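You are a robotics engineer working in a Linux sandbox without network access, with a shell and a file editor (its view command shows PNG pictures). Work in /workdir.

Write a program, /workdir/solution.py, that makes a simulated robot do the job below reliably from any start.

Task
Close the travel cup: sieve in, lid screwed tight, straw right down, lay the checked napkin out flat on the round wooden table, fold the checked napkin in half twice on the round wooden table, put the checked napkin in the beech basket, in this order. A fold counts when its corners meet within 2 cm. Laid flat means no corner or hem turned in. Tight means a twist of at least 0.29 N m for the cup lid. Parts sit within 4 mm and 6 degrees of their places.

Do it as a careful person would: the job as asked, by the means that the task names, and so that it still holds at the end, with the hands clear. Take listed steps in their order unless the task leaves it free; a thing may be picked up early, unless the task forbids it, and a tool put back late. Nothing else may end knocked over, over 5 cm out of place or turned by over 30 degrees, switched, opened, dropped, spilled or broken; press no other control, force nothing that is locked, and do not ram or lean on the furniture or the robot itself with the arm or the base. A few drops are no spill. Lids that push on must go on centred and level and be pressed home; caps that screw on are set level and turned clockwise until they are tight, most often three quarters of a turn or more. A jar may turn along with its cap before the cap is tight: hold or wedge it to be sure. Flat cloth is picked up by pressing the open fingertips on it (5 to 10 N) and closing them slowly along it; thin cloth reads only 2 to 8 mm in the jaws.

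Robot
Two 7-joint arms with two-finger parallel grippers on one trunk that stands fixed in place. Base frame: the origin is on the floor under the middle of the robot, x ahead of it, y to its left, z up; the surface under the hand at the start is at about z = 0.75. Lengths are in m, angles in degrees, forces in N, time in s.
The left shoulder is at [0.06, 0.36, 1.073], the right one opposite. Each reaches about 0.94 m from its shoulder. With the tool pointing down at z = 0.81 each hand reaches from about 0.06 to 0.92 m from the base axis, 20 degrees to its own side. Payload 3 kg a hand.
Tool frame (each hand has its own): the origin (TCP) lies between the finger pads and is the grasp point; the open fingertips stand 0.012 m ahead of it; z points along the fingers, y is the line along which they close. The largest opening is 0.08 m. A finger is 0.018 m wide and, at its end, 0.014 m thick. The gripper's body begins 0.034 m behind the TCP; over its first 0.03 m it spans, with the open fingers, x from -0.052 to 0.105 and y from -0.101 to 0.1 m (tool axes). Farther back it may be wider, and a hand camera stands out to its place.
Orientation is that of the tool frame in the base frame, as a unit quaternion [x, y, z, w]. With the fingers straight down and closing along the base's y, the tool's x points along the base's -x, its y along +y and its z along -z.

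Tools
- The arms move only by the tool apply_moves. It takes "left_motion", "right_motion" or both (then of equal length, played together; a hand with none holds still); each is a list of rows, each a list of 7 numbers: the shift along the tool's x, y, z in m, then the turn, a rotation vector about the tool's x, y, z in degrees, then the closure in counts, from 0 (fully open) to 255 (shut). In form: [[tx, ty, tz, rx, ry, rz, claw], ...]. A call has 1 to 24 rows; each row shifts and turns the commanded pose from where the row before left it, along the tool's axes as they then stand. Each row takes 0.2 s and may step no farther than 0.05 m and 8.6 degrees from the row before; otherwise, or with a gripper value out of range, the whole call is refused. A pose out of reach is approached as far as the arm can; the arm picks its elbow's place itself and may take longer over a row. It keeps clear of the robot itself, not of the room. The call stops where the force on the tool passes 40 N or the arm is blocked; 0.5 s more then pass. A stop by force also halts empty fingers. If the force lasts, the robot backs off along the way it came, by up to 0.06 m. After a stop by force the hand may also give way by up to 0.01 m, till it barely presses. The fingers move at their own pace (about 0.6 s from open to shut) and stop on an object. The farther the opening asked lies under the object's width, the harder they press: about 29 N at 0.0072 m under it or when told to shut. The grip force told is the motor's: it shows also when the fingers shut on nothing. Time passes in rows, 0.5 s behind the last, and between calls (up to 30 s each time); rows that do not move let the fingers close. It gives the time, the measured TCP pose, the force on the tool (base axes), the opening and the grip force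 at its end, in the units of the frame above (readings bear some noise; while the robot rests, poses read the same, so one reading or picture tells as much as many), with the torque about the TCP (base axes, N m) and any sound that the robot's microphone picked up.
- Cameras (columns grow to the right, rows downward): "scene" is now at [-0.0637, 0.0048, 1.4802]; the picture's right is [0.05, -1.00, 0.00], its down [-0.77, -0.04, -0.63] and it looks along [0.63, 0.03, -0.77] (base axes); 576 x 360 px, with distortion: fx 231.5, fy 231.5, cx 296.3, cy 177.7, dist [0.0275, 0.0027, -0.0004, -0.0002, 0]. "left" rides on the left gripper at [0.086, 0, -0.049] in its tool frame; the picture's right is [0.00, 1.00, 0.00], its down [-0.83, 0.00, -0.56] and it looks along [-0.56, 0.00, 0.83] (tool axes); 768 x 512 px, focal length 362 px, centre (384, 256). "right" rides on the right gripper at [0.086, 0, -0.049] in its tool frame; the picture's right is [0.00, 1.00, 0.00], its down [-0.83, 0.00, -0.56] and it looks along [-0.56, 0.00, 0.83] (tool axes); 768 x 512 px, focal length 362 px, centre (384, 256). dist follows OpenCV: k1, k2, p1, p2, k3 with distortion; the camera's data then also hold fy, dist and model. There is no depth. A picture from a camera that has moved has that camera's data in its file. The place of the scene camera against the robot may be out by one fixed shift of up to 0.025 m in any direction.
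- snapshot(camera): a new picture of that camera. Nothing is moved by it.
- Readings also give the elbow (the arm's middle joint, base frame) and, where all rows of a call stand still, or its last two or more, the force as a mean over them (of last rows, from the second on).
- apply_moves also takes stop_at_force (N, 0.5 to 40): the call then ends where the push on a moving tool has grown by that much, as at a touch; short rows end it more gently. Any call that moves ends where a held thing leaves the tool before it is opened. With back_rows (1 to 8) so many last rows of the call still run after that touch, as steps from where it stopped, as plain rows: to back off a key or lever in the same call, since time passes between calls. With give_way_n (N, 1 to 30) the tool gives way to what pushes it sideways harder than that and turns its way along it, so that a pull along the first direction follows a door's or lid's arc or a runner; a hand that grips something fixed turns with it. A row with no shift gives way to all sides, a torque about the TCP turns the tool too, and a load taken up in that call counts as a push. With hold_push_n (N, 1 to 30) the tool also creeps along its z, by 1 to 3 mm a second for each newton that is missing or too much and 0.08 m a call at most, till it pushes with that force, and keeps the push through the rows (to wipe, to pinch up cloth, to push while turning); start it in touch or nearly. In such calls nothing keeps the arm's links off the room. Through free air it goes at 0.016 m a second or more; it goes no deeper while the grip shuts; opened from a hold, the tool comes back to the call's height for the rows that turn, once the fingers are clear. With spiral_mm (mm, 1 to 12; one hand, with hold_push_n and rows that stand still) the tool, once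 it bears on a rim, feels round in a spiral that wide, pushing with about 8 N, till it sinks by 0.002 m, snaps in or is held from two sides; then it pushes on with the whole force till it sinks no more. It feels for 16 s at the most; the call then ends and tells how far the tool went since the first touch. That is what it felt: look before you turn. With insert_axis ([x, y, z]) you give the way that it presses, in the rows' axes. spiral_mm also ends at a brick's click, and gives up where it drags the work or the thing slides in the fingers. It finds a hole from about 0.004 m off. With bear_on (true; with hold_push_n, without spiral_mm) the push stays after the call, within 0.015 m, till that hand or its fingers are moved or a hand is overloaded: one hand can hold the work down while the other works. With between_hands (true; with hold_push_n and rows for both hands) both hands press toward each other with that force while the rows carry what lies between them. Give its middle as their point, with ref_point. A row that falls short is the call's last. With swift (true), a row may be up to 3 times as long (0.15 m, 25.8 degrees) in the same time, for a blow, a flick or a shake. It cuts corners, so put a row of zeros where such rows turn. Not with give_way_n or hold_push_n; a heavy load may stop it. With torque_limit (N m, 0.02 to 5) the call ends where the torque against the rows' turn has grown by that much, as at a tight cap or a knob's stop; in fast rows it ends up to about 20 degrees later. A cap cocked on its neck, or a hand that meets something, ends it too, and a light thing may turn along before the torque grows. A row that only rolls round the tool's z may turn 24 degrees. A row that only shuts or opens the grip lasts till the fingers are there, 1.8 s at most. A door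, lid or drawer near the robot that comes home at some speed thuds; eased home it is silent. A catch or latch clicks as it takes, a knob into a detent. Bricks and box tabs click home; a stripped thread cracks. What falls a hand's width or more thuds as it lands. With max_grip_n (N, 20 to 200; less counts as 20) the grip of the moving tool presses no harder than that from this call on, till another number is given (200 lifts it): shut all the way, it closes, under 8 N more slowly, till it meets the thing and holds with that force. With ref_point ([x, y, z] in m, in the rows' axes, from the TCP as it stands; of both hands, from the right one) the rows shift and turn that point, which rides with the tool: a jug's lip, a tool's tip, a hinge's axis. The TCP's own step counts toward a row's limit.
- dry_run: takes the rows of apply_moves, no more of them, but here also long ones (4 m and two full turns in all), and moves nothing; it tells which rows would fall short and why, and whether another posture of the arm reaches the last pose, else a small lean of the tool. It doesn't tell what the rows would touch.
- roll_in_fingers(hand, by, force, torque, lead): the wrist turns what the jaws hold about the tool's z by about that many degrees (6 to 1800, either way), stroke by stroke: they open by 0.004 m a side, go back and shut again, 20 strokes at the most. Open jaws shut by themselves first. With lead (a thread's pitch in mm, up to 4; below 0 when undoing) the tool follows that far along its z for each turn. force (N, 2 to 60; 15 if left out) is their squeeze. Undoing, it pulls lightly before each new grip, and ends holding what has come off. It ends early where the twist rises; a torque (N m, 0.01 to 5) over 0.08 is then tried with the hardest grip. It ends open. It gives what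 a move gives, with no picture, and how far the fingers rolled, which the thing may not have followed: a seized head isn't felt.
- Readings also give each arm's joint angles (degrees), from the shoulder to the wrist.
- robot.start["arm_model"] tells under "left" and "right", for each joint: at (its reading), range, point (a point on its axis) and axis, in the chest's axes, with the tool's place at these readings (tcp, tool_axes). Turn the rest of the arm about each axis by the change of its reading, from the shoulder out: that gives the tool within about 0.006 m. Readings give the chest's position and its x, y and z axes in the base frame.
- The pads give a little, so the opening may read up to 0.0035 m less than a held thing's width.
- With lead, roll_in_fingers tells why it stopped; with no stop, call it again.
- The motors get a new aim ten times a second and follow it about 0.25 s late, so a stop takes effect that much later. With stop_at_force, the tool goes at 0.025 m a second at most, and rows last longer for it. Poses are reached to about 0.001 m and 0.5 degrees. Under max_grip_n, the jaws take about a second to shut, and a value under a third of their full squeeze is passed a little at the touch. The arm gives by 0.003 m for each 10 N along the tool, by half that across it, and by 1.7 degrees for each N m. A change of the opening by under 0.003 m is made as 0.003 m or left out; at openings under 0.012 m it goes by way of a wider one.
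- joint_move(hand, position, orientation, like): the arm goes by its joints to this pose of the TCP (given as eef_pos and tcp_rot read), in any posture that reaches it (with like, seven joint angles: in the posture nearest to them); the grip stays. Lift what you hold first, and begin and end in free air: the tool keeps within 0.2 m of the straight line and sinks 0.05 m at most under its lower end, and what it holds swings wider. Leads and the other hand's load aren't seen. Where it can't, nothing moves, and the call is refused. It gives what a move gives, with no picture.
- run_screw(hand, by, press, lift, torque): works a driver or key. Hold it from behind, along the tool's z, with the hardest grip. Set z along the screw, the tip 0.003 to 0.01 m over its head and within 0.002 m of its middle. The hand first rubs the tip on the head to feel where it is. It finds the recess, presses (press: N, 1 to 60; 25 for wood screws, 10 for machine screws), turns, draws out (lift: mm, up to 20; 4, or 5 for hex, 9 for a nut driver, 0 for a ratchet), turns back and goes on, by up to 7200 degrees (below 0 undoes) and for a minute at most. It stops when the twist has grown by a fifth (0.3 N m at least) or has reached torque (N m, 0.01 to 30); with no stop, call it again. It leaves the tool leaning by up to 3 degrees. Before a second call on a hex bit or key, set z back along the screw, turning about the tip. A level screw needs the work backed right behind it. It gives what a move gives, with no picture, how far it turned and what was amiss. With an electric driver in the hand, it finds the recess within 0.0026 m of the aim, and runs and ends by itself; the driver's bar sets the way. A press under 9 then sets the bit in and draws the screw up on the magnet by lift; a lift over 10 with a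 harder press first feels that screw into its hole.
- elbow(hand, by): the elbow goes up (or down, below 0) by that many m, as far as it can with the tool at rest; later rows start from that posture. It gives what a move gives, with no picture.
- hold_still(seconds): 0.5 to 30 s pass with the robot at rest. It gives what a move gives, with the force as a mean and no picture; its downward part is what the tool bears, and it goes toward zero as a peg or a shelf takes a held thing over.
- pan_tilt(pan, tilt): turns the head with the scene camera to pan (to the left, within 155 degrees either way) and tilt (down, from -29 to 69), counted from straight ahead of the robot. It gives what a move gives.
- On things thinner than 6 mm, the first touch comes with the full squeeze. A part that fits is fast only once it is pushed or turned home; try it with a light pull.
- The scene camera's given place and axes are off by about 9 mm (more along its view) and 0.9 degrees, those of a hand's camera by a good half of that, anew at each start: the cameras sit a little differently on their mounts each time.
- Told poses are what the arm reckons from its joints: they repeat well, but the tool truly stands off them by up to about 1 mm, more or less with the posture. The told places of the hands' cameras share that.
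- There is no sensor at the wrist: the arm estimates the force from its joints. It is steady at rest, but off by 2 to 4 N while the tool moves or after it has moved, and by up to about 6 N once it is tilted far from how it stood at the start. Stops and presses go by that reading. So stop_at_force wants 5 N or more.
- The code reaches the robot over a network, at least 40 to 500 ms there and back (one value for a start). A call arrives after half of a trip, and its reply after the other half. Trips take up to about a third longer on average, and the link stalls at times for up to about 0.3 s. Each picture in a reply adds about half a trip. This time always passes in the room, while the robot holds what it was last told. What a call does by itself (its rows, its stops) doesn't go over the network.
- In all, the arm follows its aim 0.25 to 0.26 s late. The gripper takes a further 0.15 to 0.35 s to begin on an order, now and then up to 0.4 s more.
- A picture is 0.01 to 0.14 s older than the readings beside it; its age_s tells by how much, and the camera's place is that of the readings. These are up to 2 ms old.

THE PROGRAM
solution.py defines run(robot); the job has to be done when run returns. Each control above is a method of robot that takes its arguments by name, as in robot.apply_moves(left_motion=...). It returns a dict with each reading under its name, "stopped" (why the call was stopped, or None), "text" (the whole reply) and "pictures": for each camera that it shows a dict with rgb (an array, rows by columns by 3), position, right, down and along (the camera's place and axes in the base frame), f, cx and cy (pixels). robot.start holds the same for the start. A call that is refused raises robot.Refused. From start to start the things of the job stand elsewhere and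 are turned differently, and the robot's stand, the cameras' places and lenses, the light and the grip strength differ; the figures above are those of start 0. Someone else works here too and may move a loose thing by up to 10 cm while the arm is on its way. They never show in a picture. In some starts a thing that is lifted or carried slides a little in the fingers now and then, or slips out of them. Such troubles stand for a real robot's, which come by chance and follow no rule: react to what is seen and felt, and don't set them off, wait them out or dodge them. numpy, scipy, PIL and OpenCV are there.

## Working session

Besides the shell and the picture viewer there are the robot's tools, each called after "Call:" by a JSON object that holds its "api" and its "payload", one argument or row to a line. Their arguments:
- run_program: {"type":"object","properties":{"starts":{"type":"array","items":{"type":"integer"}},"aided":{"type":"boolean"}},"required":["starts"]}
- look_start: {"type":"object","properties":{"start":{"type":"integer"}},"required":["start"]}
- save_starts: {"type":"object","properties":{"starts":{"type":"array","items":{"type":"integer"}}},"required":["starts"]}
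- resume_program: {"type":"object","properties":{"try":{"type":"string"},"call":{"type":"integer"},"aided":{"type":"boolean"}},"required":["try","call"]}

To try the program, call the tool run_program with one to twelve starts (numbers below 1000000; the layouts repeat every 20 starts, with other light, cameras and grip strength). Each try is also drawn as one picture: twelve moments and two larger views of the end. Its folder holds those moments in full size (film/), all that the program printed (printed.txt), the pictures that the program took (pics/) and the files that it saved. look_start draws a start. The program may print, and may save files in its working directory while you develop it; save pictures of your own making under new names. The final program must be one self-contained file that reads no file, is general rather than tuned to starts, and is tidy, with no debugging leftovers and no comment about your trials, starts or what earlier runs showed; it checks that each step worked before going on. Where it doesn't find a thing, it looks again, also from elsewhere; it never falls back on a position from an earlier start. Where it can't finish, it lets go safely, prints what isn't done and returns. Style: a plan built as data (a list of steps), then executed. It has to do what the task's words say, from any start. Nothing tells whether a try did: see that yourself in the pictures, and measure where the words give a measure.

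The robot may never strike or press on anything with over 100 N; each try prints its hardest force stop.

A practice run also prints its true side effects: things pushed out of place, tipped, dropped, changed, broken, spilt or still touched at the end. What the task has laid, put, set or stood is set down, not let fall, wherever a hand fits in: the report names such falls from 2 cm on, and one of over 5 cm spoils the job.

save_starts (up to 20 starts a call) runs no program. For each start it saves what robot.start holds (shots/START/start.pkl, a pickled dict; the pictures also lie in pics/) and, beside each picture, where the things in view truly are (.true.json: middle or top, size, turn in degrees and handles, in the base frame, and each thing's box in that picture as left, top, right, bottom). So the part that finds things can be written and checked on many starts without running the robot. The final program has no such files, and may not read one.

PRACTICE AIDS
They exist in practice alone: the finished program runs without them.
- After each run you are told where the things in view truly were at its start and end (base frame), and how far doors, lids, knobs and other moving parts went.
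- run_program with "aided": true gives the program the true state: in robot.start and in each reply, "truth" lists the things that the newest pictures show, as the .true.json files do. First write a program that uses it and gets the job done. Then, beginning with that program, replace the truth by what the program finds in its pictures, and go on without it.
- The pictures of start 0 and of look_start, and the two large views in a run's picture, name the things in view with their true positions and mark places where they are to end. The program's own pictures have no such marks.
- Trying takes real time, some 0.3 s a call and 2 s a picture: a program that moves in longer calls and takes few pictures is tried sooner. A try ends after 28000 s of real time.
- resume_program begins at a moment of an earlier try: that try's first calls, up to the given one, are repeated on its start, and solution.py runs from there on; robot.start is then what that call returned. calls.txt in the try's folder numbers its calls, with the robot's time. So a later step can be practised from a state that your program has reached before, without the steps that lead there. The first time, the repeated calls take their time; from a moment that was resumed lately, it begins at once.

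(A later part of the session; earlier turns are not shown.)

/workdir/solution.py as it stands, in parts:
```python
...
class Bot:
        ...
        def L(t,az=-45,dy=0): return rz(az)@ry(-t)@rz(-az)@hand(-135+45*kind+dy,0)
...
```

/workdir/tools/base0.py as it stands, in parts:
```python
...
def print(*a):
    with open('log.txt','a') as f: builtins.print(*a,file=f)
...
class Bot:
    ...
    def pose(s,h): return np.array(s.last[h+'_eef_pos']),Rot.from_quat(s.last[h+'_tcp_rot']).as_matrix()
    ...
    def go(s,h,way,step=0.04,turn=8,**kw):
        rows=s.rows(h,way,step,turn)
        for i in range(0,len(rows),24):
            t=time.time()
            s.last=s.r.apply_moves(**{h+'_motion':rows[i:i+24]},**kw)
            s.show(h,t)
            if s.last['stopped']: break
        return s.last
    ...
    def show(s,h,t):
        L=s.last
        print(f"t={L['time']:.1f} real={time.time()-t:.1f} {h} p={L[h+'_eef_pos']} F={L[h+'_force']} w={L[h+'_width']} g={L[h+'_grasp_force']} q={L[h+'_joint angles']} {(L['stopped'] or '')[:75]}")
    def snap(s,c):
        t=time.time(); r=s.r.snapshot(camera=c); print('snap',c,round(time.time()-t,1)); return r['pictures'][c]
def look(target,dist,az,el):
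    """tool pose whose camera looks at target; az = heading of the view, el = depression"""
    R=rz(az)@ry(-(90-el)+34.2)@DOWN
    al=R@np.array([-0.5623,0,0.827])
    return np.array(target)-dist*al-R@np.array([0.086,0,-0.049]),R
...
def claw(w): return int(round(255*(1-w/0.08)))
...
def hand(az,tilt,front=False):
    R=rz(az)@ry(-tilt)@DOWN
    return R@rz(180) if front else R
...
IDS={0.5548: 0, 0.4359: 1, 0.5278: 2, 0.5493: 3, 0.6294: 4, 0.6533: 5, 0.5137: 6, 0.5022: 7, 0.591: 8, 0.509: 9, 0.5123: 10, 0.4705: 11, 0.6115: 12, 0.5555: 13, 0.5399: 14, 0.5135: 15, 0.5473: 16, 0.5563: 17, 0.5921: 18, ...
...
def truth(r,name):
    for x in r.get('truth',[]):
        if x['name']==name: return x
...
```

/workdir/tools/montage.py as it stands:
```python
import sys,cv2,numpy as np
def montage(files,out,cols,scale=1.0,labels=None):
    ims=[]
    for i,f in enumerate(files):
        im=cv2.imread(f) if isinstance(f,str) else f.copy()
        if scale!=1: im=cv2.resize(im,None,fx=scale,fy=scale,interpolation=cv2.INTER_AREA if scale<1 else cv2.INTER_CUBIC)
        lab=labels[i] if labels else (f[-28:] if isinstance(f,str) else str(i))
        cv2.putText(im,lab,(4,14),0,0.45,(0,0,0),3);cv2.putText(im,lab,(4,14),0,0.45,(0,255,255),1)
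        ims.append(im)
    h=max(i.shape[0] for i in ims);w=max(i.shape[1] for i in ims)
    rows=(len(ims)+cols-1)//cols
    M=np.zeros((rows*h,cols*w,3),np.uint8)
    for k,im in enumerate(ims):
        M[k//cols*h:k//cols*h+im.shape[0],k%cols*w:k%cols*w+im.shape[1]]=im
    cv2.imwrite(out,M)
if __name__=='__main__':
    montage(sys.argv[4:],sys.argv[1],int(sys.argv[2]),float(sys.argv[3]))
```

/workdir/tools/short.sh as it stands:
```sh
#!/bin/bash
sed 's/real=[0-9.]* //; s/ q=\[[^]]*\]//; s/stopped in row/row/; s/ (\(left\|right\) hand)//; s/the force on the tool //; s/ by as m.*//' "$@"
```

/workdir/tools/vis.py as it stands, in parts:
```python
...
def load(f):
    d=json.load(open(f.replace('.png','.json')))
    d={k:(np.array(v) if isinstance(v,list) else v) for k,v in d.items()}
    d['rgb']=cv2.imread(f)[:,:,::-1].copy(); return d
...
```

View /workdir/start0/pics/000_scene.png

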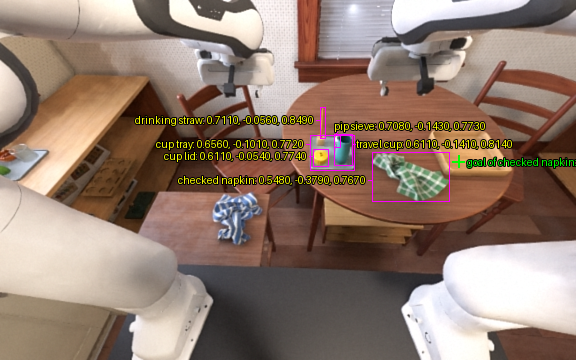

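```bash
cd /workdir && ls shots/0 shots/0/pics && python3 -c "
import json
for x in json.load(open('shots/0/pics/000_scene.true.json')): print(x)
" ; ls runs/002_start0 runs/002_start0/pics; ls tmp; python3 -c "
import pickle
d=pickle.load(open('shots/0/start.pkl','rb'))
print(d.keys()); print(d['arm_model']); print(d['text'])
"
```

```text
shots/0:
pics
start.pkl

shots/0/pics:
000_left.json
000_left.png
000_left.true.json
000_right.json
000_right.png
000_right.true.json
000_scene.json
000_scene.png
000_scene.true.json
time_s
things
runs/002_start0:
calls.txt
film
film.png
pics
printed.txt
solution.py

runs/002_start0/pics:
000_left.json
000_left.png
000_right.json
000_right.png
000_scene.json
000_scene.png
002_right.json
002_right.png
004_right.json
004_right.png
007_right.json
007_right.png
009_right.json
009_right.png
012_right.json
012_right.png
015_right.json
015_right.png
018_right.json
018_right.png
022_right.json
022_right.png
024_right.json
024_right.png
027_right.json
027_right.png
028_scene.json
028_scene.png
a.png
b.png
dict_keys(['stopped', 'text', 'time', 'left_eef_pos', 'left_tcp_rot', 'left_force', 'left_ft_torque', 'left_width', 'left_grasp_force', 'left_joint angles', 'left_elbow', 'right_eef_pos', 'right_tcp_rot', 'right_force', 'right_ft_torque', 'right_width', 'right_grasp_force', 'right_joint angles', 'right_elbow', 'chest position', 'chest axes', 'head pan, tilt', 'pictures', 'arm_model'])
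{'left': {'at': [10.97, -6.04, 6.54, 121.24, 0.75, 64.76, 17.15], 'range': [[-164.0, 164.0], [-99.0, 99.0], [-164.0, 164.0], [6.0, 174.0], [-164.0, 164.0], [-33.0, 179.0], [-209.0, 119.0]], 'point': [[0.06, 0.36, 0.0], [0.06, 0.36, 0.0], [0.0274, 0.3663, 0.3142], [0.1056, 0.3416, 0.3229], [0.4708, 0.2278, 0.2337], [0.4708, 0.2278, 0.2337], [0.5549, 0.2018, 0.1267]], 'axis': [[0.0, 0.0, -1.0], [0.1903, 0.9817, 0.0], [0.1032, -0.02, -0.9945], [0.3002, 0.9538, 0.012], [-0.8643, 0.2667, 0.4265], [0.2949, 0.9555, 0.0001], [0.0, -0.0001, 1.0]], 'slides': [False, False, False, False, False, False, False], 'tcp': [0.5549, 0.2018, 0.0267], 'tool_axes': [[-1.0, 0.0, 0.0], [0.0, 1.0, 0.0001], [0.0, 0.0001, -1.0]]}, 'right': {'at': [5.41, -18.47, 8.49, 127.53, 2.83, 70.8, 12.55], 'range': [[-164.0, 164.0], [-99.0, 99.0], [-164.0, 164.0], [6.0, 174.0], [-164.0, 164.0], [-33.0, 179.0], [-209.0, 119.0]], 'point': [[0.06, -0.36, 0.0], [0.06, -0.36, 0.0], [-0.0397, -0.3694, 0.2997], [0.0362, -0.35, 0.3256], [0.4158, -0.2614, 0.2769], [0.4158, -0.2614, 0.2769], [0.5016, -0.2424, 0.1699]], 'axis': [[0.0, 0.0, 1.0], [-0.0942, 0.9956, 0.0], [-0.3154, -0.0298, 0.9485], [-0.2327, 0.9714, -0.0468], [0.9217, 0.2049, -0.3294], [-0.2171, 0.9762, -0.0002], [-0.0004, -0.0003, -1.0]], 'slides': [False, False, False, False, False, False, False], 'tcp': [0.5016, -0.2424, 0.0699], 'tool_axes': [[-1.0, 0.0002, 0.0004], [0.0002, 1.0, -0.0003], [-0.0004, -0.0003, -1.0]]}}
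time: 0.0
left_eef_pos: [0.5548, 0.2017, 1.0997]
left_tcp_rot: [0.0, 1.0, 0.0, 0.0]
left_force: [0.0, 0.0, 0.0]
left_ft_torque: [0.0, 0.0, 0.0]
left_width: 0.08
left_grasp_force: 0.1
left_joint angles: [11.0, -6.0, 6.5, 121.2, 0.8, 64.8, 17.2]
left_elbow: [0.1061, 0.3421, 1.3961]
right_eef_pos: [0.5017, -0.2425, 1.1429]
right_tcp_rot: [0.0, 1.0, 0.0, 0.0]
right_force: [0.0, 0.0, 0.0]
right_ft_torque: [0.0, 0.0, 0.0]
right_width: 0.08
right_grasp_force: 0.1
right_joint angles: [5.4, -18.5, 8.5, 127.5, 2.8, 70.8, 12.6]
right_elbow: [0.036, -0.3501, 1.3989]
chest position: [-0.0001, 0.0002, 1.073]
chest axes: [[1.0, -0.0002, 0.0], [0.0002, 1.0, 0.0], [0.0, 0.0, 1.0]]
head pan, tilt: [2.7, 50.6]
```

```bash
cd /workdir && python3 -c "
import json
for x in json.load(open('shots/0/pics/000_scene.true.json'))['things']: print(x)
" ; python3 tools/montage.py tmp/m.png 3 0.66 runs/002_start0/pics/0{02,04,07,09,12,15,18,22,24}_right.png
```

```text
{'name': 'travel cup', 'centre': [0.611, -0.141, 0.814], 'size': [0.054, 0.053, 0.12], 'yaw': -90.0, 'tilt': 0, 'foot_top_z': [0.754, 0.874], 'box': [334, 134, 352, 165]}
{'name': 'pip sieve', 'centre': [0.708, -0.143, 0.773], 'size': [0.054, 0.054, 0.039], 'yaw': -90.0, 'tilt': 0, 'foot_top_z': [0.754, 0.793], 'box': [334, 135, 340, 147]}
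{'name': 'drinking straw', 'centre': [0.711, -0.056, 0.849], 'size': [0.008, 0.008, 0.19], 'yaw': -90.0, 'tilt': 0, 'foot_top_z': [0.754, 0.944], 'box': [320, 107, 325, 138]}
{'name': 'cup lid', 'centre': [0.611, -0.054, 0.774], 'size': [0.061, 0.061, 0.04], 'yaw': -90.0, 'tilt': 0, 'foot_top_z': [0.754, 0.794], 'box': [313, 149, 328, 166]}
{'name': 'checked napkin', 'centre': [0.548, -0.379, 0.767], 'corners': [[0.65, -0.32, 0.752], [0.589, -0.266, 0.764], [0.416, -0.409, 0.751], [0.563, -0.534, 0.751]], 'top_z': 0.801, 'own_corners': [[0.65, -0.32, 0.752], [0.642, -0.41, 0.751], [0.563, -0.534, 0.751], [0.457, -0.339, 0.752]], 'lies_open': 0.32, 'box': [372, 152, 449, 201]}
{'name': 'round wooden table', 'top': [0.833, -0.381, 0.75], 'size': [0.96, 0.96], 'yaw': -90.0}
{'name': 'beech basket inside', 'top': [0.651, -0.656, 0.755], 'size': [0.22, 0.22], 'yaw': -90.0}
{'name': 'cup tray', 'centre': [0.656, -0.101, 0.772], 'size': [0.18, 0.2, 0.044], 'yaw': -90.0, 'tilt': 0, 'foot_top_z': [0.75, 0.794], 'box': [310, 135, 354, 170]}
```

View /workdir/tmp/m.png

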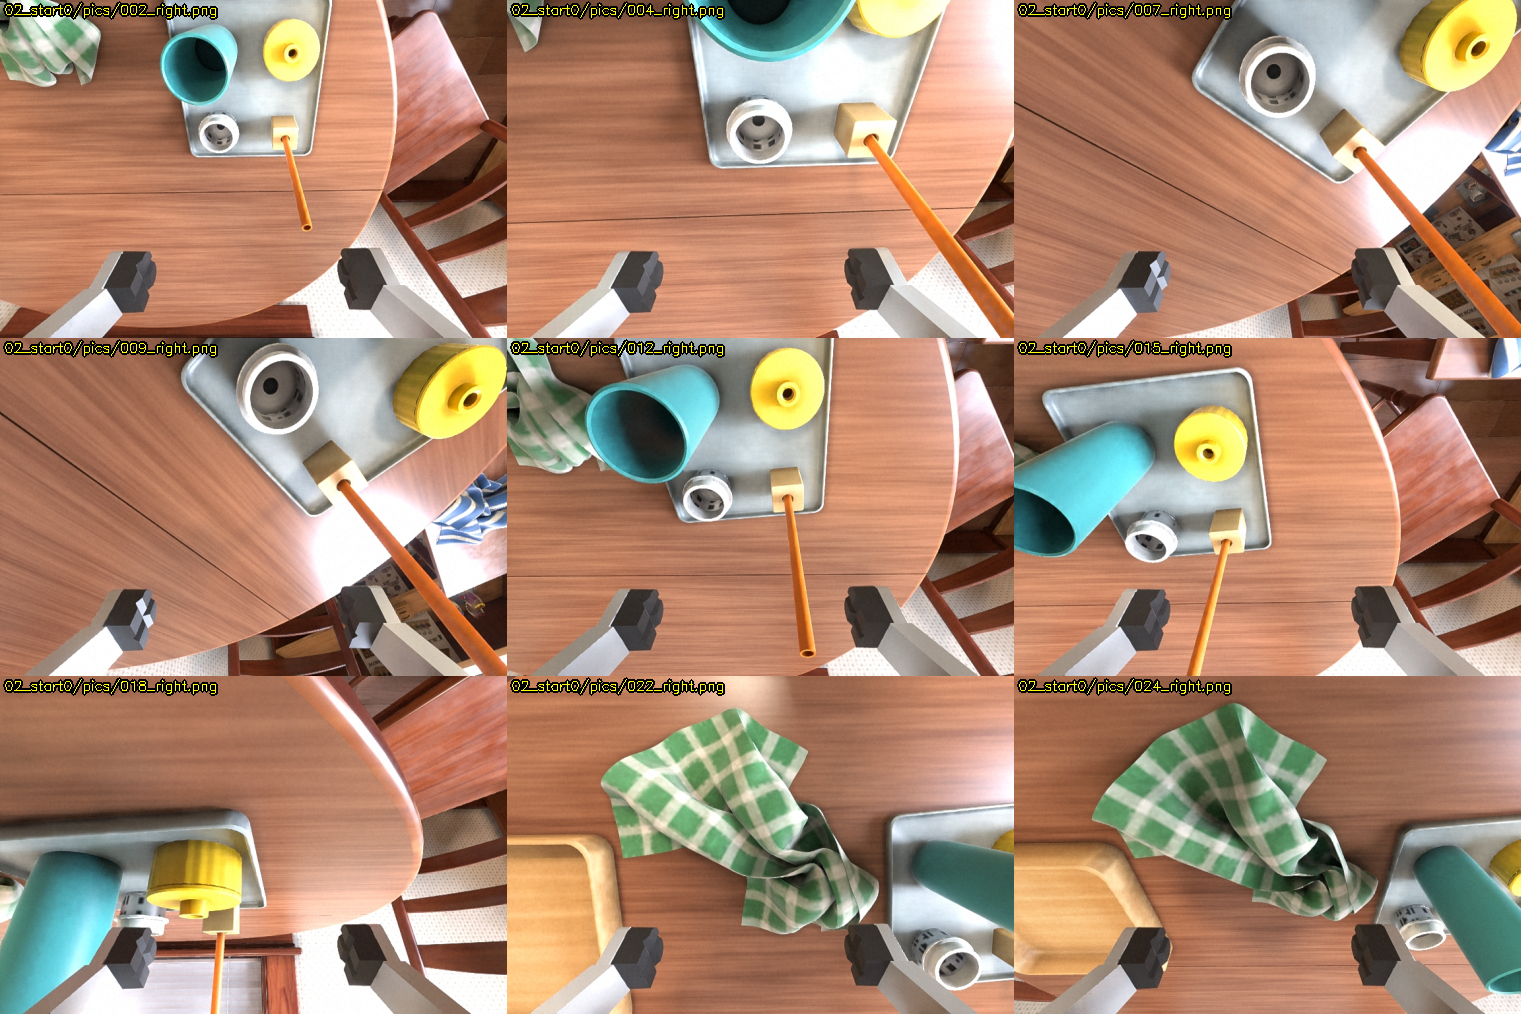

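```bash
cd /workdir && cat > tmp/e7.py <<'EOF'
def run(robot):
    b=Bot(robot)
    s=IDS[robot.start['left_eef_pos'][0]]
    O=np.array(truth(robot.start,'round wooden table')['top'])-[0.833,-0.381,0.75]
    say=lambda *a: builtins.print(*a)
    def at(*p): return O+np.array(p)
    def up(h,dz): return b.pose(h)[0]+[0,0,dz]
    def cam(az): return hand(az+180,0)     # camera side toward az
    def see(name,c='right'):
        r=robot.snapshot(camera=c)
        print('TRUTH',[(x['name'][-5:],x['centre'],x.get('tilt'),x.get('yaw')) for x in r['truth'] if 'centre' in x and x['name'][-5:] in('l cup','sieve','p lid','straw',' tray')])
        x=truth(r,name); return np.array(x['centre']) if x else None
    if s==0:
        # left hand shown to the right camera
        P=np.array([0.5,0.12,1.0])
        p,R=look(P+[0,0,0.05],0.3,90,5)
        b.go('left',[(P,hand(0,0))])
        b.last=robot.joint_move(hand='right',position=list(p),orientation=list(Rot.from_matrix(R).as_quat()))
        for y in (0,-90,-180):
            b.go('left',[(P,hand(y,0))]); b.snap('right'); print('POSE',b.pose('left'))
        b.go('left',[(P,hand(-90,0)),(P+[0,0,0.02],hand(-90,75))]); b.snap('right'); print('POSE',b.pose('left'))
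        return
    b.go('left',[(at(0.45,0.2,1.05),None)])
    for az,el,t in((0,85,(0.64,-0.1,0.8)),(60,70,(0.64,-0.1,0.8)),(140,90,(0.64,-0.1,0.8))):
        b.go('right',[look(at(*t),0.3,az,el)]); see('pip sieve')
    R=cam(-35)
    b.go('right',[(at(0.708,-0.143,0.95),R,claw(0.07))]); S=see('pip sieve')
    b.go('right',[(np.r_[S[:2],0.85],R),(np.r_[S[:2],0.7935],R)],stop_at_force=8); see('pip sieve')
    b.go('right',[(None,None,255)],max_grip_n=20); b.go('right',[(up('right',0.02),None)]); S=see('pip sieve')
    b.go('right',[(np.r_[b.pose('right')[0][:2],0.95],None)]); S=see('pip sieve'); off=S-b.pose('right')[0]; print('off',off)
    b.go('right',[(at(0.611,-0.141,0.95),None)]); C=see('travel cup')
    b.go('right',[(np.r_[(C-off)[:2],0.92],None)]); see('pip sieve')
    b.go('right',[(np.r_[(C-off)[:2],0.87],None)],step=0.01,stop_at_force=7); see('pip sieve')
    b.go('right',[(None,None,claw(0.07))]); b.go('right',[(up('right',0.07),None)]); see('pip sieve')
    R=cam(128)
    b.go('right',[(at(0.611,-0.054,0.97),R,0)]); L=see('cup lid')
    b.go('right',[(np.r_[L[:2],0.87],R),(np.r_[L[:2],0.776],R)],stop_at_force=8)
    b.go('right',[(None,None,255)],max_grip_n=200); b.go('right',[(up('right',0.02),None)]); see('cup lid')
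    b.go('right',[(np.r_[b.pose('right')[0][:2],0.95],None)]); L=see('cup lid'); off=L-b.pose('right')[0]; print('off',off)
    b.go('right',[(at(0.611,-0.141,0.95),cam(0))]); C=see('travel cup'); off=see('cup lid')-b.pose('right')[0]
    b.go('right',[(np.r_[(C-off)[:2],0.92],None)]); see('cup lid')
    b.go('right',[(np.r_[(C-off)[:2],0.87],None)],step=0.01,stop_at_force=7); see('cup lid')
    if s==2:
        b.last=robot.roll_in_fingers(hand='right',by=720,force=15,torque=0.35,lead=3); print(b.last['text']); b.claw['right']=0
    else:
        push={3:15,6:28}[s]
        for k in range(3):
            for j in range(4):
                b.last=robot.apply_moves(right_motion=[[0,0,0,0,0,6,255]]*10,hold_push_n=push,torque_limit=0.4); b.show('right',time.time()); print(b.last['right_ft_torque']); see('cup lid')
                if b.last['stopped']: break
            done=b.last['stopped']
            b.go('right',[(None,None,0)])
            if done: break
            b.last=robot.apply_moves(right_motion=[[0,0,0,0,0,-24,0]]*10)
            b.go('right',[(None,None,255)])
    b.go('right',[(None,None,0)]); b.go('right',[(np.r_[b.pose('right')[0][:2],1.0],None)]); see('cup lid')
    b.go('right',[(None,cam(90))]); R=cam(180)
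    b.go('right',[(at(0.711,-0.056,1.0),R,claw(0.04))]); T=see('drinking straw')
    b.go('right',[(np.r_[T[:2],0.96],R),(np.r_[T[:2],0.925],R)],stop_at_force=8)
    b.go('right',[(None,None,255)],max_grip_n=20); b.go('right',[(up('right',0.06),None)]); see('cup lid')
    b.go('right',[(np.r_[b.pose('right')[0][:2],1.10],None)]); T=see('drinking straw'); off=T-b.pose('right')[0]; print('off',off)
    b.go('right',[(at(0.611,-0.141,1.10),None)]); L=see('cup lid')
    b.go('right',[(np.r_[(L-off)[:2],1.085],None)]); see('cup lid')
    b.go('right',[(np.r_[(L-off)[:2],0.92],None)],step=0.01,stop_at_force=8); see('cup lid')
    b.go('right',[(None,None,None,15)],hold_push_n=12); see('cup lid')
    b.go('right',[(None,None,claw(0.05))]); b.go('right',[(up('right',0.07),None)]); see('cup lid')
EOF
cat tools/base0.py tmp/e7.py > solution.py; python3 -m py_compile solution.py
```

```text
(no output)
```

Call:
{"api": "run_program", "payload": {
  "starts": [0,2,3,6],
  "aided": true
}}

```text
start 0: the program ran to its end; ended at 17 s after 10 calls; force stops 0; side effects: none; picture: runs/007_start0/film.png
truly, at the start (base frame, m): travel cup middle [0.611, -0.141, 0.814], turned -90.0 degrees; pip sieve middle [0.708, -0.143, 0.773], turned -90.0 degrees; drinking straw middle [0.711, -0.056, 0.849], turned -90.0 degrees; cup lid middle [0.611, -0.054, 0.774], turned -90.0 degrees; checked napkin middle [0.548, -0.379, 0.767], its own corners [[0.65, -0.32, 0.752], [0.642, -0.41, 0.751], [0.563, -0.534, 0.751], [0.457, -0.339, 0.752]], 32% lying open; round wooden table top [0.833, -0.381, 0.75], turned -90.0 degrees; beech basket inside top [0.651, -0.656, 0.755], turned -90.0 degrees; cup tray middle [0.656, -0.101, 0.772], turned -90.0 degrees
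truly, at the end (base frame, m): travel cup middle [0.611, -0.141, 0.814], turned -90.0 degrees; pip sieve middle [0.708, -0.143, 0.773], turned -90.0 degrees; drinking straw middle [0.711, -0.056, 0.849], turned -90.0 degrees; cup lid middle [0.611, -0.054, 0.774], turned -90.0 degrees; checked napkin middle [0.548, -0.379, 0.767], its own corners [[0.65, -0.32, 0.752], [0.642, -0.41, 0.751], [0.563, -0.534, 0.751], [0.457, -0.339, 0.752]], 32% lying open; round wooden table top [0.833, -0.381, 0.75], turned -90.0 degrees; beech basket inside top [0.651, -0.656, 0.755], turned -90.0 degrees; cup tray middle [0.656, -0.101, 0.772], turned -90.0 degrees; blue striped towel middle [0.405, 0.299, 0.619], its own corners [[0.295, 0.35, 0.601], [0.328, 0.234, 0.601], [0.49, 0.3, 0.638], [0.519, 0.356, 0.603]], 25% lying open

start 2: the program ran to its end; ended at 79 s after 64 calls; force stops 0; side effects: none; picture: runs/007_start2/film.png
truly, at the start (base frame, m): travel cup middle [0.611, -0.141, 0.814], turned -90.0 degrees; pip sieve middle [0.708, -0.143, 0.773], turned -90.0 degrees; drinking straw middle [0.711, -0.056, 0.849], turned -90.0 degrees; cup lid middle [0.611, -0.054, 0.774], turned -90.0 degrees; checked napkin middle [0.548, -0.379, 0.767], its own corners [[0.65, -0.32, 0.752], [0.642, -0.41, 0.751], [0.563, -0.534, 0.751], [0.457, -0.339, 0.752]], 32% lying open; round wooden table top [0.833, -0.381, 0.75], turned -90.0 degrees; beech basket inside top [0.651, -0.656, 0.755], turned -90.0 degrees; cup tray middle [0.656, -0.101, 0.772], turned -90.0 degrees
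truly, at the end (base frame, m): travel cup middle [0.611, -0.141, 0.814], turned -90.0 degrees; pip sieve middle [0.611, -0.14, 0.869], turned -89.0 degrees; drinking straw middle [0.711, -0.056, 0.849], turned -90.0 degrees; cup lid middle [0.611, -0.054, 0.774], turned -90.0 degrees; checked napkin middle [0.548, -0.379, 0.767], its own corners [[0.65, -0.32, 0.752], [0.642, -0.41, 0.751], [0.563, -0.534, 0.751], [0.457, -0.339, 0.752]], 32% lying open; round wooden table top [0.833, -0.381, 0.75], turned -90.0 degrees; beech basket inside top [0.651, -0.656, 0.755], turned -90.0 degrees; cup tray middle [0.656, -0.101, 0.772], turned -90.0 degrees; blue striped towel middle [0.405, 0.299, 0.619], its own corners [[0.295, 0.35, 0.601], [0.328, 0.234, 0.601], [0.49, 0.3, 0.638], [0.519, 0.356, 0.603]], 25% lying open

start 3: the program ran to its end; ended at 130 s after 79 calls; force stops 2, the hardest at 40 N; side effects: none; picture: runs/007_start3/film.png
truly, at the start (base frame, m): travel cup middle [0.611, -0.141, 0.814], turned -90.0 degrees; pip sieve middle [0.708, -0.143, 0.773], turned -90.0 degrees; drinking straw middle [0.711, -0.056, 0.849], turned -90.0 degrees; cup lid middle [0.611, -0.054, 0.774], turned -90.0 degrees; checked napkin middle [0.548, -0.379, 0.767], its own corners [[0.65, -0.32, 0.752], [0.642, -0.41, 0.751], [0.563, -0.534, 0.751], [0.457, -0.339, 0.752]], 32% lying open; round wooden table top [0.833, -0.381, 0.75], turned -90.0 degrees; beech basket inside top [0.651, -0.656, 0.755], turned -90.0 degrees; cup tray middle [0.656, -0.101, 0.772], turned -90.0 degrees
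truly, at the end (base frame, m): travel cup middle [0.685, -0.091, 0.781], turned 49.0 degrees; pip sieve middle [0.729, -0.256, 0.769], turned -161.0 degrees; drinking straw middle [0.608, -0.037, 0.849], turned -94.0 degrees; cup lid middle [0.608, -0.037, 0.774], turned -94.0 degrees; checked napkin middle [0.549, -0.379, 0.766], its own corners [[0.653, -0.33, 0.753], [0.651, -0.409, 0.751], [0.563, -0.534, 0.751], [0.457, -0.339, 0.752]], 32% lying open; round wooden table top [0.833, -0.381, 0.75], turned -90.0 degrees; cup tray middle [0.651, -0.085, 0.772], turned -94.0 degrees; blue striped towel middle [0.405, 0.299, 0.619], its own corners [[0.295, 0.35, 0.601], [0.328, 0.234, 0.601], [0.49, 0.3, 0.638], [0.519, 0.356, 0.603]], 25% lying open

start 6: the program ran to its end; ended at 99 s after 70 calls; force stops 1, the hardest at 40 N; side effects: none; picture: runs/007_start6/film.png
truly, at the start (base frame, m): travel cup middle [0.611, -0.141, 0.814], turned -90.0 degrees; pip sieve middle [0.708, -0.143, 0.773], turned -90.0 degrees; drinking straw middle [0.711, -0.056, 0.849], turned -90.0 degrees; cup lid middle [0.611, -0.054, 0.774], turned -90.0 degrees; checked napkin middle [0.548, -0.379, 0.767], its own corners [[0.65, -0.32, 0.752], [0.642, -0.41, 0.751], [0.563, -0.534, 0.751], [0.457, -0.339, 0.752]], 32% lying open; round wooden table top [0.833, -0.381, 0.75], turned -90.0 degrees; beech basket inside top [0.651, -0.656, 0.755], turned -90.0 degrees; cup tray middle [0.656, -0.101, 0.772], turned -90.0 degrees
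truly, at the end (base frame, m): travel cup middle [0.645, -0.117, 0.781], turned -128.0 degrees; pip sieve middle [0.691, -0.153, 0.78], turned -128.0 degrees; drinking straw middle [0.609, -0.031, 0.849], turned -95.0 degrees; cup lid middle [0.609, -0.031, 0.774], turned -99.0 degrees; checked napkin middle [0.548, -0.379, 0.767], its own corners [[0.65, -0.32, 0.752], [0.642, -0.41, 0.751], [0.563, -0.534, 0.751], [0.457, -0.339, 0.752]], 32% lying open; round wooden table top [0.833, -0.381, 0.75], turned -90.0 degrees; beech basket inside top [0.651, -0.656, 0.755], turned -90.0 degrees; cup tray middle [0.655, -0.088, 0.772], turned -93.0 degrees; blue striped towel middle [0.405, 0.299, 0.619], its own corners [[0.295, 0.35, 0.601], [0.328, 0.234, 0.601], [0.49, 0.3, 0.638], [0.518, 0.356, 0.603]], 25% lying open
```

```bash
cd /workdir && bash tools/short.sh runs/007_start2/log.txt | grep -v "^snap" | cut -c1-200 | sed -n 8,60p | grep -v TRUTH; cat runs/007_start0/log.txt | grep -A2 POSE | head -20; python3 tools/montage.py tmp/m.png 2 1 runs/007_start0/pics/00[3-9]_right.png runs/007_start0/pics/01*_right.png; ls runs/007_start0/pics
```

```text
t=10.4 right p=[0.7078, -0.1423, 0.9505] F=[0.5, 0.2, 0.7] w=0.0701 g=0.1 
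t=17.3 right p=[0.7088, -0.1448, 0.793] F=[1.1, -0.2, 0.0] w=0.0701 g=0.0 
t=19.6 right p=[0.7084, -0.1446, 0.794] F=[0.4, -1.4, 3.0] w=0.0453 g=17.2 
t=20.6 right p=[0.7085, -0.1446, 0.8128] F=[0.2, -0.4, -0.8] w=0.0453 g=16.9 
t=22.1 right p=[0.7081, -0.1451, 0.9497] F=[0.6, 0.1, 0.2] w=0.0453 g=17.0 
off [-0.0011  0.0001 -0.0207]
t=24.1 right p=[0.6125, -0.1397, 0.9507] F=[0.9, -0.5, -0.1] w=0.0453 g=17.2 
t=25.7 right p=[0.6112, -0.1424, 0.9202] F=[1.3, 0.4, -0.5] w=0.0453 g=17.0 
t=28.0 right p=[0.6117, -0.1408, 0.8896] F=[0.4, -0.3, 0.3] w=0.0453 g=17.3 row 5: changed
t=29.3 right p=[0.6118, -0.1408, 0.8896] F=[0.4, -0.2, 0.0] w=0.0701 g=0.0 
t=30.5 right p=[0.6113, -0.1408, 0.9594] F=[0.8, 0.3, 0.1] w=0.0701 g=0.0 
t=35.1 right p=[0.6118, -0.0707, 0.9683] F=[0.3, -0.3, 0.6] w=0.0763 g=0.0 
t=36.5 right p=[0.6116, -0.0704, 0.9682] F=[0.2, -0.3, 0.7] w=0.08 g=0.0 
t=38.0 right p=[0.6116, -0.0704, 0.9682] F=[0.2, -0.4, 0.7] w=0.0 g=27.8 
t=38.8 right p=[0.6116, -0.0706, 0.9871] F=[0.5, -1.5, -1.1] w=0.0 g=28.2 
t=39.7 right p=[0.6122, -0.0701, 0.9518] F=[0.3, -0.8, 0.4] w=0.0 g=28.1 
off [-0.0012  0.0161 -0.1778]
t=43.0 right p=[0.6105, -0.1422, 0.949] F=[0.2, -0.4, -0.3] w=0.0 g=28.2 
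t=44.5 right p=[0.6107, -0.2281, 0.9194] F=[1.6, -0.3, -0.1] w=0.0 g=27.7 
t=47.1 right p=[0.61, -0.2289, 0.8698] F=[-0.1, 0.1, -1.3] w=0.0 g=28.1 
time: 49.4
left_eef_pos: [0.4504, 0.2004, 1.0497]
left_tcp_rot: [0.0, 1.0, 0.0, 0.0]
left_force: [1.2, 1.0, -0.6]
left_mean force: [1.25, 1.13, -0.51]
left_ft_torque: [-0.09, 0.1, -0.17]
left_width: 0.08
left_grasp_force: 0.1
left_joint angles: [13.9, -20.6, 8.0, 143.6, 3.4, 56.9, 19.6]
left_elbow: [0.023, 0.357, 1.3981]
right_eef_pos: [0.61, -0.2289, 0.8699]
right_tcp_rot: [1.0, 0.0, 0.0, 0.0]
right_force: [-0.1, 0.2, -1.3]
right_mean force: [-0.11, 0.18, -1.24]
right_ft_torque: [0.0, -0.03, -0.05]
right_width: 0.0
right_grasp_force: 27.9
right_joint angles: [-58.8, 81.5, 86.6, 117.7, -84.0, 83.1, -121.8]
POSE (array([0.4998, 0.1197, 0.9996]), array([[-1.,  0.,  0.],
       [ 0.,  1.,  0.],
       [ 0.,  0., -1.]]))
--
POSE (array([0.4999, 0.1199, 1.    ]), array([[ 0.0071,  1.    , -0.0042],
       [ 1.    , -0.0071,  0.0014],
       [ 0.0014, -0.0042, -1.    ]]))
--
POSE (array([0.4999, 0.1193, 0.9999]), array([[ 1.   ,  0.004,  0.006],
       [ 0.004, -1.   , -0.004],
       [ 0.006,  0.004, -1.   ]]))
--
POSE (array([0.5001, 0.1205, 1.0203]), array([[-0.0014,  1.    ,  0.0028],
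       [ 0.2626,  0.0031, -0.9649],
       [-0.9649, -0.0006, -0.2626]]))
000_left.json
000_left.png
000_right.json
000_right.png
000_scene.json
000_scene.png
005_right.json
005_right.png
007_right.json
007_right.png
010_right.json
010_right.png
013_right.json
013_right.png
```

View /workdir/tmp/m.png

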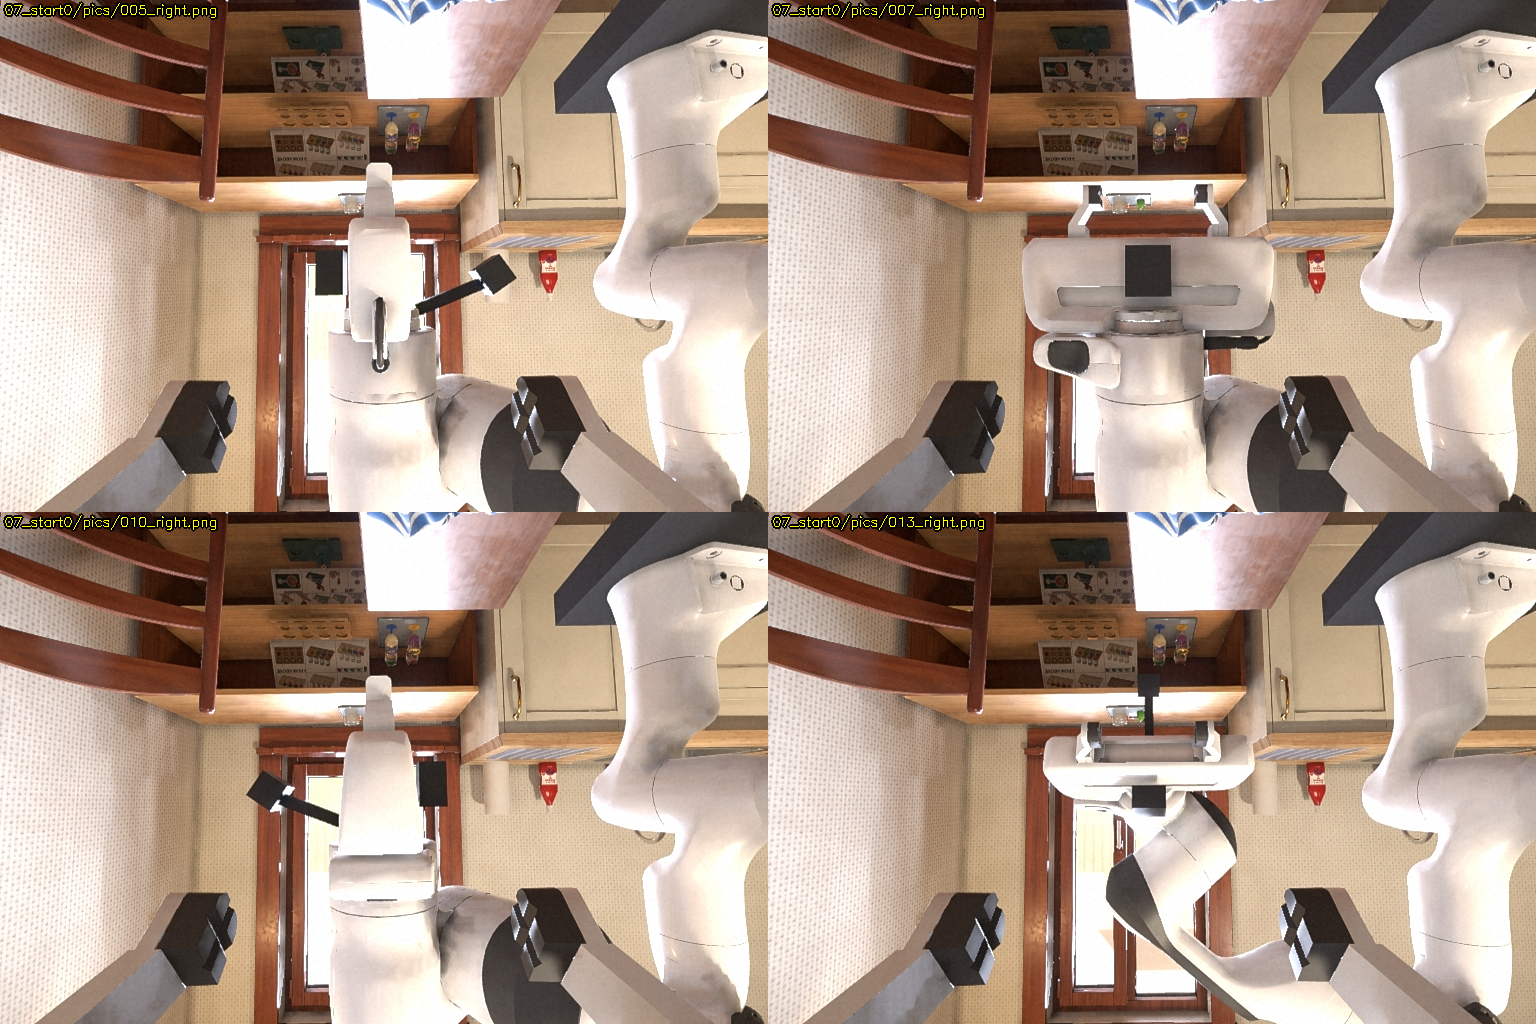

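```bash
cd /workdir
cat > tools/base1.py <<'EOF'
import time, builtins
import numpy as np, cv2
from scipy import ndimage as ndi
from scipy.spatial.transform import Rotation as Rot
def log(*a):
    with open('log.txt','a') as f: builtins.print(*a,file=f)
np.set_printoptions(precision=4,suppress=True,linewidth=170)
MID={'left':100.,'right':240.}
def wrap(a,mid=0,per=360): return (a-mid+per/2)%per-per/2+mid
def u(a): return np.array([np.cos(np.radians(a)),np.sin(np.radians(a)),0])
def heading(v): return np.degrees(np.arctan2(v[1],v[0]))
def claw(w): return int(round(255*(1-w/0.08)))
Z=np.array([0,0,1.])
def frame(az,lean=(0,0)):
    """camera side toward az; fingers lean from straight down toward the horizontal vector lean (degrees)"""
    return Rot.from_rotvec([lean[1],-lean[0],0],degrees=True).as_matrix()@np.stack([u(az),u(az-90),-Z],1)
def angles(R,h):
    z=R[:,2]; n=np.hypot(z[0],z[1]); lean=z[:2]/max(n,1e-9)*np.degrees(np.arctan2(n,-z[2]))
    return wrap(heading(Rot.from_rotvec([-lean[1],lean[0],0],degrees=True).apply(R[:,0])),MID[h]),lean
class Bot:
    def __init__(s,robot):
        s.r=robot; s.last=robot.start
        s.jaw={h:robot.start[h+'_width'] if robot.start[h+'_grasp_force']<3 else 0 for h in MID}
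    def pos(s,h): return np.array(s.last[h+'_eef_pos'])
    def rot(s,h): return Rot.from_quat(s.last[h+'_tcp_rot']).as_matrix()
    def state(s,h):
        az,lean=angles(s.rot(h),h); return np.r_[s.pos(h),az,lean,s.jaw[h]]
    def target(s,h,a,w):
        a=a.copy()
        if 'p' in w: a[:len(w['p'])]=w['p']
        if 'z' in w: a[2]=w['z']
        if 'd' in w: a[:3]+=w['d']
        if 'az' in w: a[3]=wrap(w['az'],MID[h])
        if 'turn' in w: a[3]+=w['turn']
        if 'lean' in w: a[4:6]=np.array(w['lean'])[:2]
        if 'w' in w: a[6]=w['w']
        return a
    def move(s,ways,step=0.04,turn=8,**kw):
        rows={h:[] for h in ways}; at={h:s.state(h) for h in ways}
        for k in range(max(map(len,ways.values()))):
            ws={h:ways[h][k] if k<len(ways[h]) else {} for h in ways}
            to={h:s.target(h,at[h],ws[h]) for h in ways}
            n=1
            for h in ways:
                d=to[h]-at[h]; n=max(n,ws[h].get('n',1),np.linalg.norm(d[:3])/step,(abs(d[3])+np.linalg.norm(d[4:6]))/turn)
            n=int(np.ceil(n))
            for h in ways:
                path=np.linspace(at[h],to[h],n+1)
                for a,c in zip(path,path[1:]):
                    R=frame(a[3],a[4:6])
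                    rows[h].append([*map(float,R.T@(c[:3]-a[:3])),*map(float,Rot.from_matrix(R.T@frame(c[3],c[4:6])).as_rotvec(degrees=True)),claw(c[6])])
            at=to
        for i in range(0,len(rows[h]),24):
            t=time.time()
            s.last=s.r.apply_moves(**{h+'_motion':rows[h][i:i+24] for h in ways},**kw)
            if s.last['stopped']: break
        for h in ways: s.jaw[h]=at[h][6]; s.show(h,at[h])
        return s.last['stopped']
    def go(s,h,*way,**kw): return s.move({h:way},**kw)
    def show(s,h,to=None):
        L=s.last; a=s.state(h); e='' if to is None else f"err={np.round((a-to)[:3]*1000,1).tolist()}{np.round((a-to)[3:6],1).tolist()}"
        extra=[l for l in L['text'].split('\n') if not l.startswith(('left','right','time','chest','head','truth','stopped'))]
        log(f"t={L['time']:.1f} {h[0]} {np.round(a[:3],4).tolist()} az={a[3]:.0f} {e} F={L[h+'_force']} T={L[h+'_ft_torque'][2]} w={L[h+'_width']} g={L[h+'_grasp_force']} q={[round(x) for x in L[h+'_joint angles']]} {(L['stopped'] or '')[:110]} {str(extra)[:400] if extra else ''}".replace(', ',','))
def look(target,dist,az,lean=(0,0),row=0):
    """tool place whose camera has target at dist, row degrees above the middle of its picture"""
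    R=frame(az,lean); a=np.radians(34.2-row)
    return dict(p=np.array(target)-R@(np.array([0.086,0,-0.049])+dist*np.array([-np.sin(a),0,np.cos(a)])),az=az,lean=lean)
def truth(r,name):
    for x in r.get('truth',[]):
        if x['name']==name: return x
IDS={0.5548: 0, 0.4359: 1, 0.5278: 2, 0.5493: 3, 0.6294: 4, 0.6533: 5, 0.5137: 6, 0.5022: 7, 0.591: 8, 0.509: 9, 0.5123: 10, 0.4705: 11, 0.6115: 12, 0.5555: 13, 0.5399: 14, 0.5135: 15, 0.5473: 16, 0.5563: 17, 0.5921: 18, 0.606: 19}
EOF
cat > tmp/e8.py <<'EOF'
def run(robot):
    b=Bot(robot); H='right'
    s=IDS[robot.start['left_eef_pos'][0]]
    O=np.array(truth(robot.start,'round wooden table')['top'])-[0.833,-0.381,0.75]
    def at(*p): return O+np.array(p)
    go=lambda *w,**k: b.go(H,*w,**k)
    def see(name,c='right'):
        r=robot.snapshot(camera=c)
        log('TRUTH',' '.join(f"{x['name'].split()[-1]}{np.round((x['centre']-O)*1000).astype(int).tolist()}t{x.get('tilt')}y{x.get('yaw'):.0f}".replace(', ',',') for x in r['truth'] if 'centre' in x and x['name'][-5:] in('l cup','sieve','p lid','straw',' tray')))
        x=truth(r,name); return np.array(x['centre']) if x else None
    def exact(**w):
        go(w)
        for k in range(2):
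            a=b.state(H); t=b.target(H,a,w)
            if np.linalg.norm((a-t)[:3])<0.0006: return
            go(w)
        assert np.linalg.norm((a-t)[:3])<0.005
    b.go('left',dict(p=at(0.45,0.2,1.05)))
    for az,lean in((120,(0,0)),(190,-15*u(10)),(260,(0,0)),(325,10*u(325))):
        go(look(at(0.64,-0.1,0.8),0.29,az,lean[:2],15)); see('pip sieve')
    exact(p=at(0.708,-0.143,0.93),az=325,lean=(0,0),w=0.07); S=see('pip sieve')
    exact(p=S[:2],z=0.83,az=325,lean=(0,0)); assert not go(dict(p=S[:2],z=0.7935),stop_at_force=8); see('pip sieve')
    go(dict(w=0),max_grip_n=20); go(dict(z=0.94)); S=see('pip sieve'); off=S-b.pos(H); log('off',off)
    go(dict(p=at(0.611,-0.141,0.94))); C=see('travel cup')
    exact(p=(C-off)[:2],z=0.92,lean=(0,0))
    go(dict(z=0.87),step=0.01,stop_at_force=7)
    go(dict(w=0.07)); go(dict(z=0.97)); see('pip sieve')
    go(dict(az=128,w=0.08),turn=20); exact(p=at(0.611,-0.054,0.95),az=128,lean=(0,0)); L=see('cup lid')
    exact(p=L[:2],z=0.86,az=128,lean=(0,0)); assert not go(dict(p=L[:2],z=0.776),stop_at_force=8)
    go(dict(w=0),max_grip_n=200); go(dict(z=0.95)); assert b.last[H+'_width']>0.05
    go(dict(p=at(0.611,-0.141,0.95),az=300),turn=8); off=see('cup lid')-b.pos(H); C=see('travel cup'); log('off',off)
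    exact(p=(C-off)[:2],z=0.92,lean=(0,0)); see('cup lid')
    go(dict(z=0.87),step=0.01,stop_at_force=7); see('cup lid')
    if s in (2,8):
        b.last=robot.roll_in_fingers(hand=H,by=720,force=15,torque=0.35,lead=3 if s==2 else 2); b.jaw[H]=0.08; b.show(H); see('cup lid')
    else:
        push={3:10,6:28,0:20}[s]
        for k in range(3):
            for j in range(5):
                done=go(dict(turn=-36),turn=3.01,hold_push_n=push,torque_limit=0.4); see('cup lid')
                if done: break
            go(dict(w=0.08))
            if done: break
            go(dict(az=300),turn=20)
            go(dict(w=0))
    go(dict(w=0.08)); go(dict(z=1.0)); see('cup lid')
    exact(p=at(0.711,-0.056,1.0),az=200,lean=(0,0),w=0.04); T=see('drinking straw')
    exact(p=T[:2],z=0.965); assert not go(dict(z=0.925),stop_at_force=8)
    go(dict(w=0),max_grip_n=20); go(dict(z=0.985),step=0.01); see('cup lid')
    go(dict(z=1.10)); T=see('drinking straw'); off=T-b.pos(H); log('off',off)
    go(dict(p=at(0.611,-0.141,1.10))); L=see('cup lid')
    exact(p=(L-off)[:2],z=1.085); see('cup lid')
    go(dict(z=0.92),step=0.01,stop_at_force=8); see('cup lid')
    go(dict(n=15),hold_push_n=12); see('cup lid')
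    go(dict(w=0.05)); go(dict(d=0.07*Z)); see('cup lid')
EOF
cat tools/base1.py tmp/e8.py > solution.py; python3 -m py_compile solution.py
```

```text
(no output)
```

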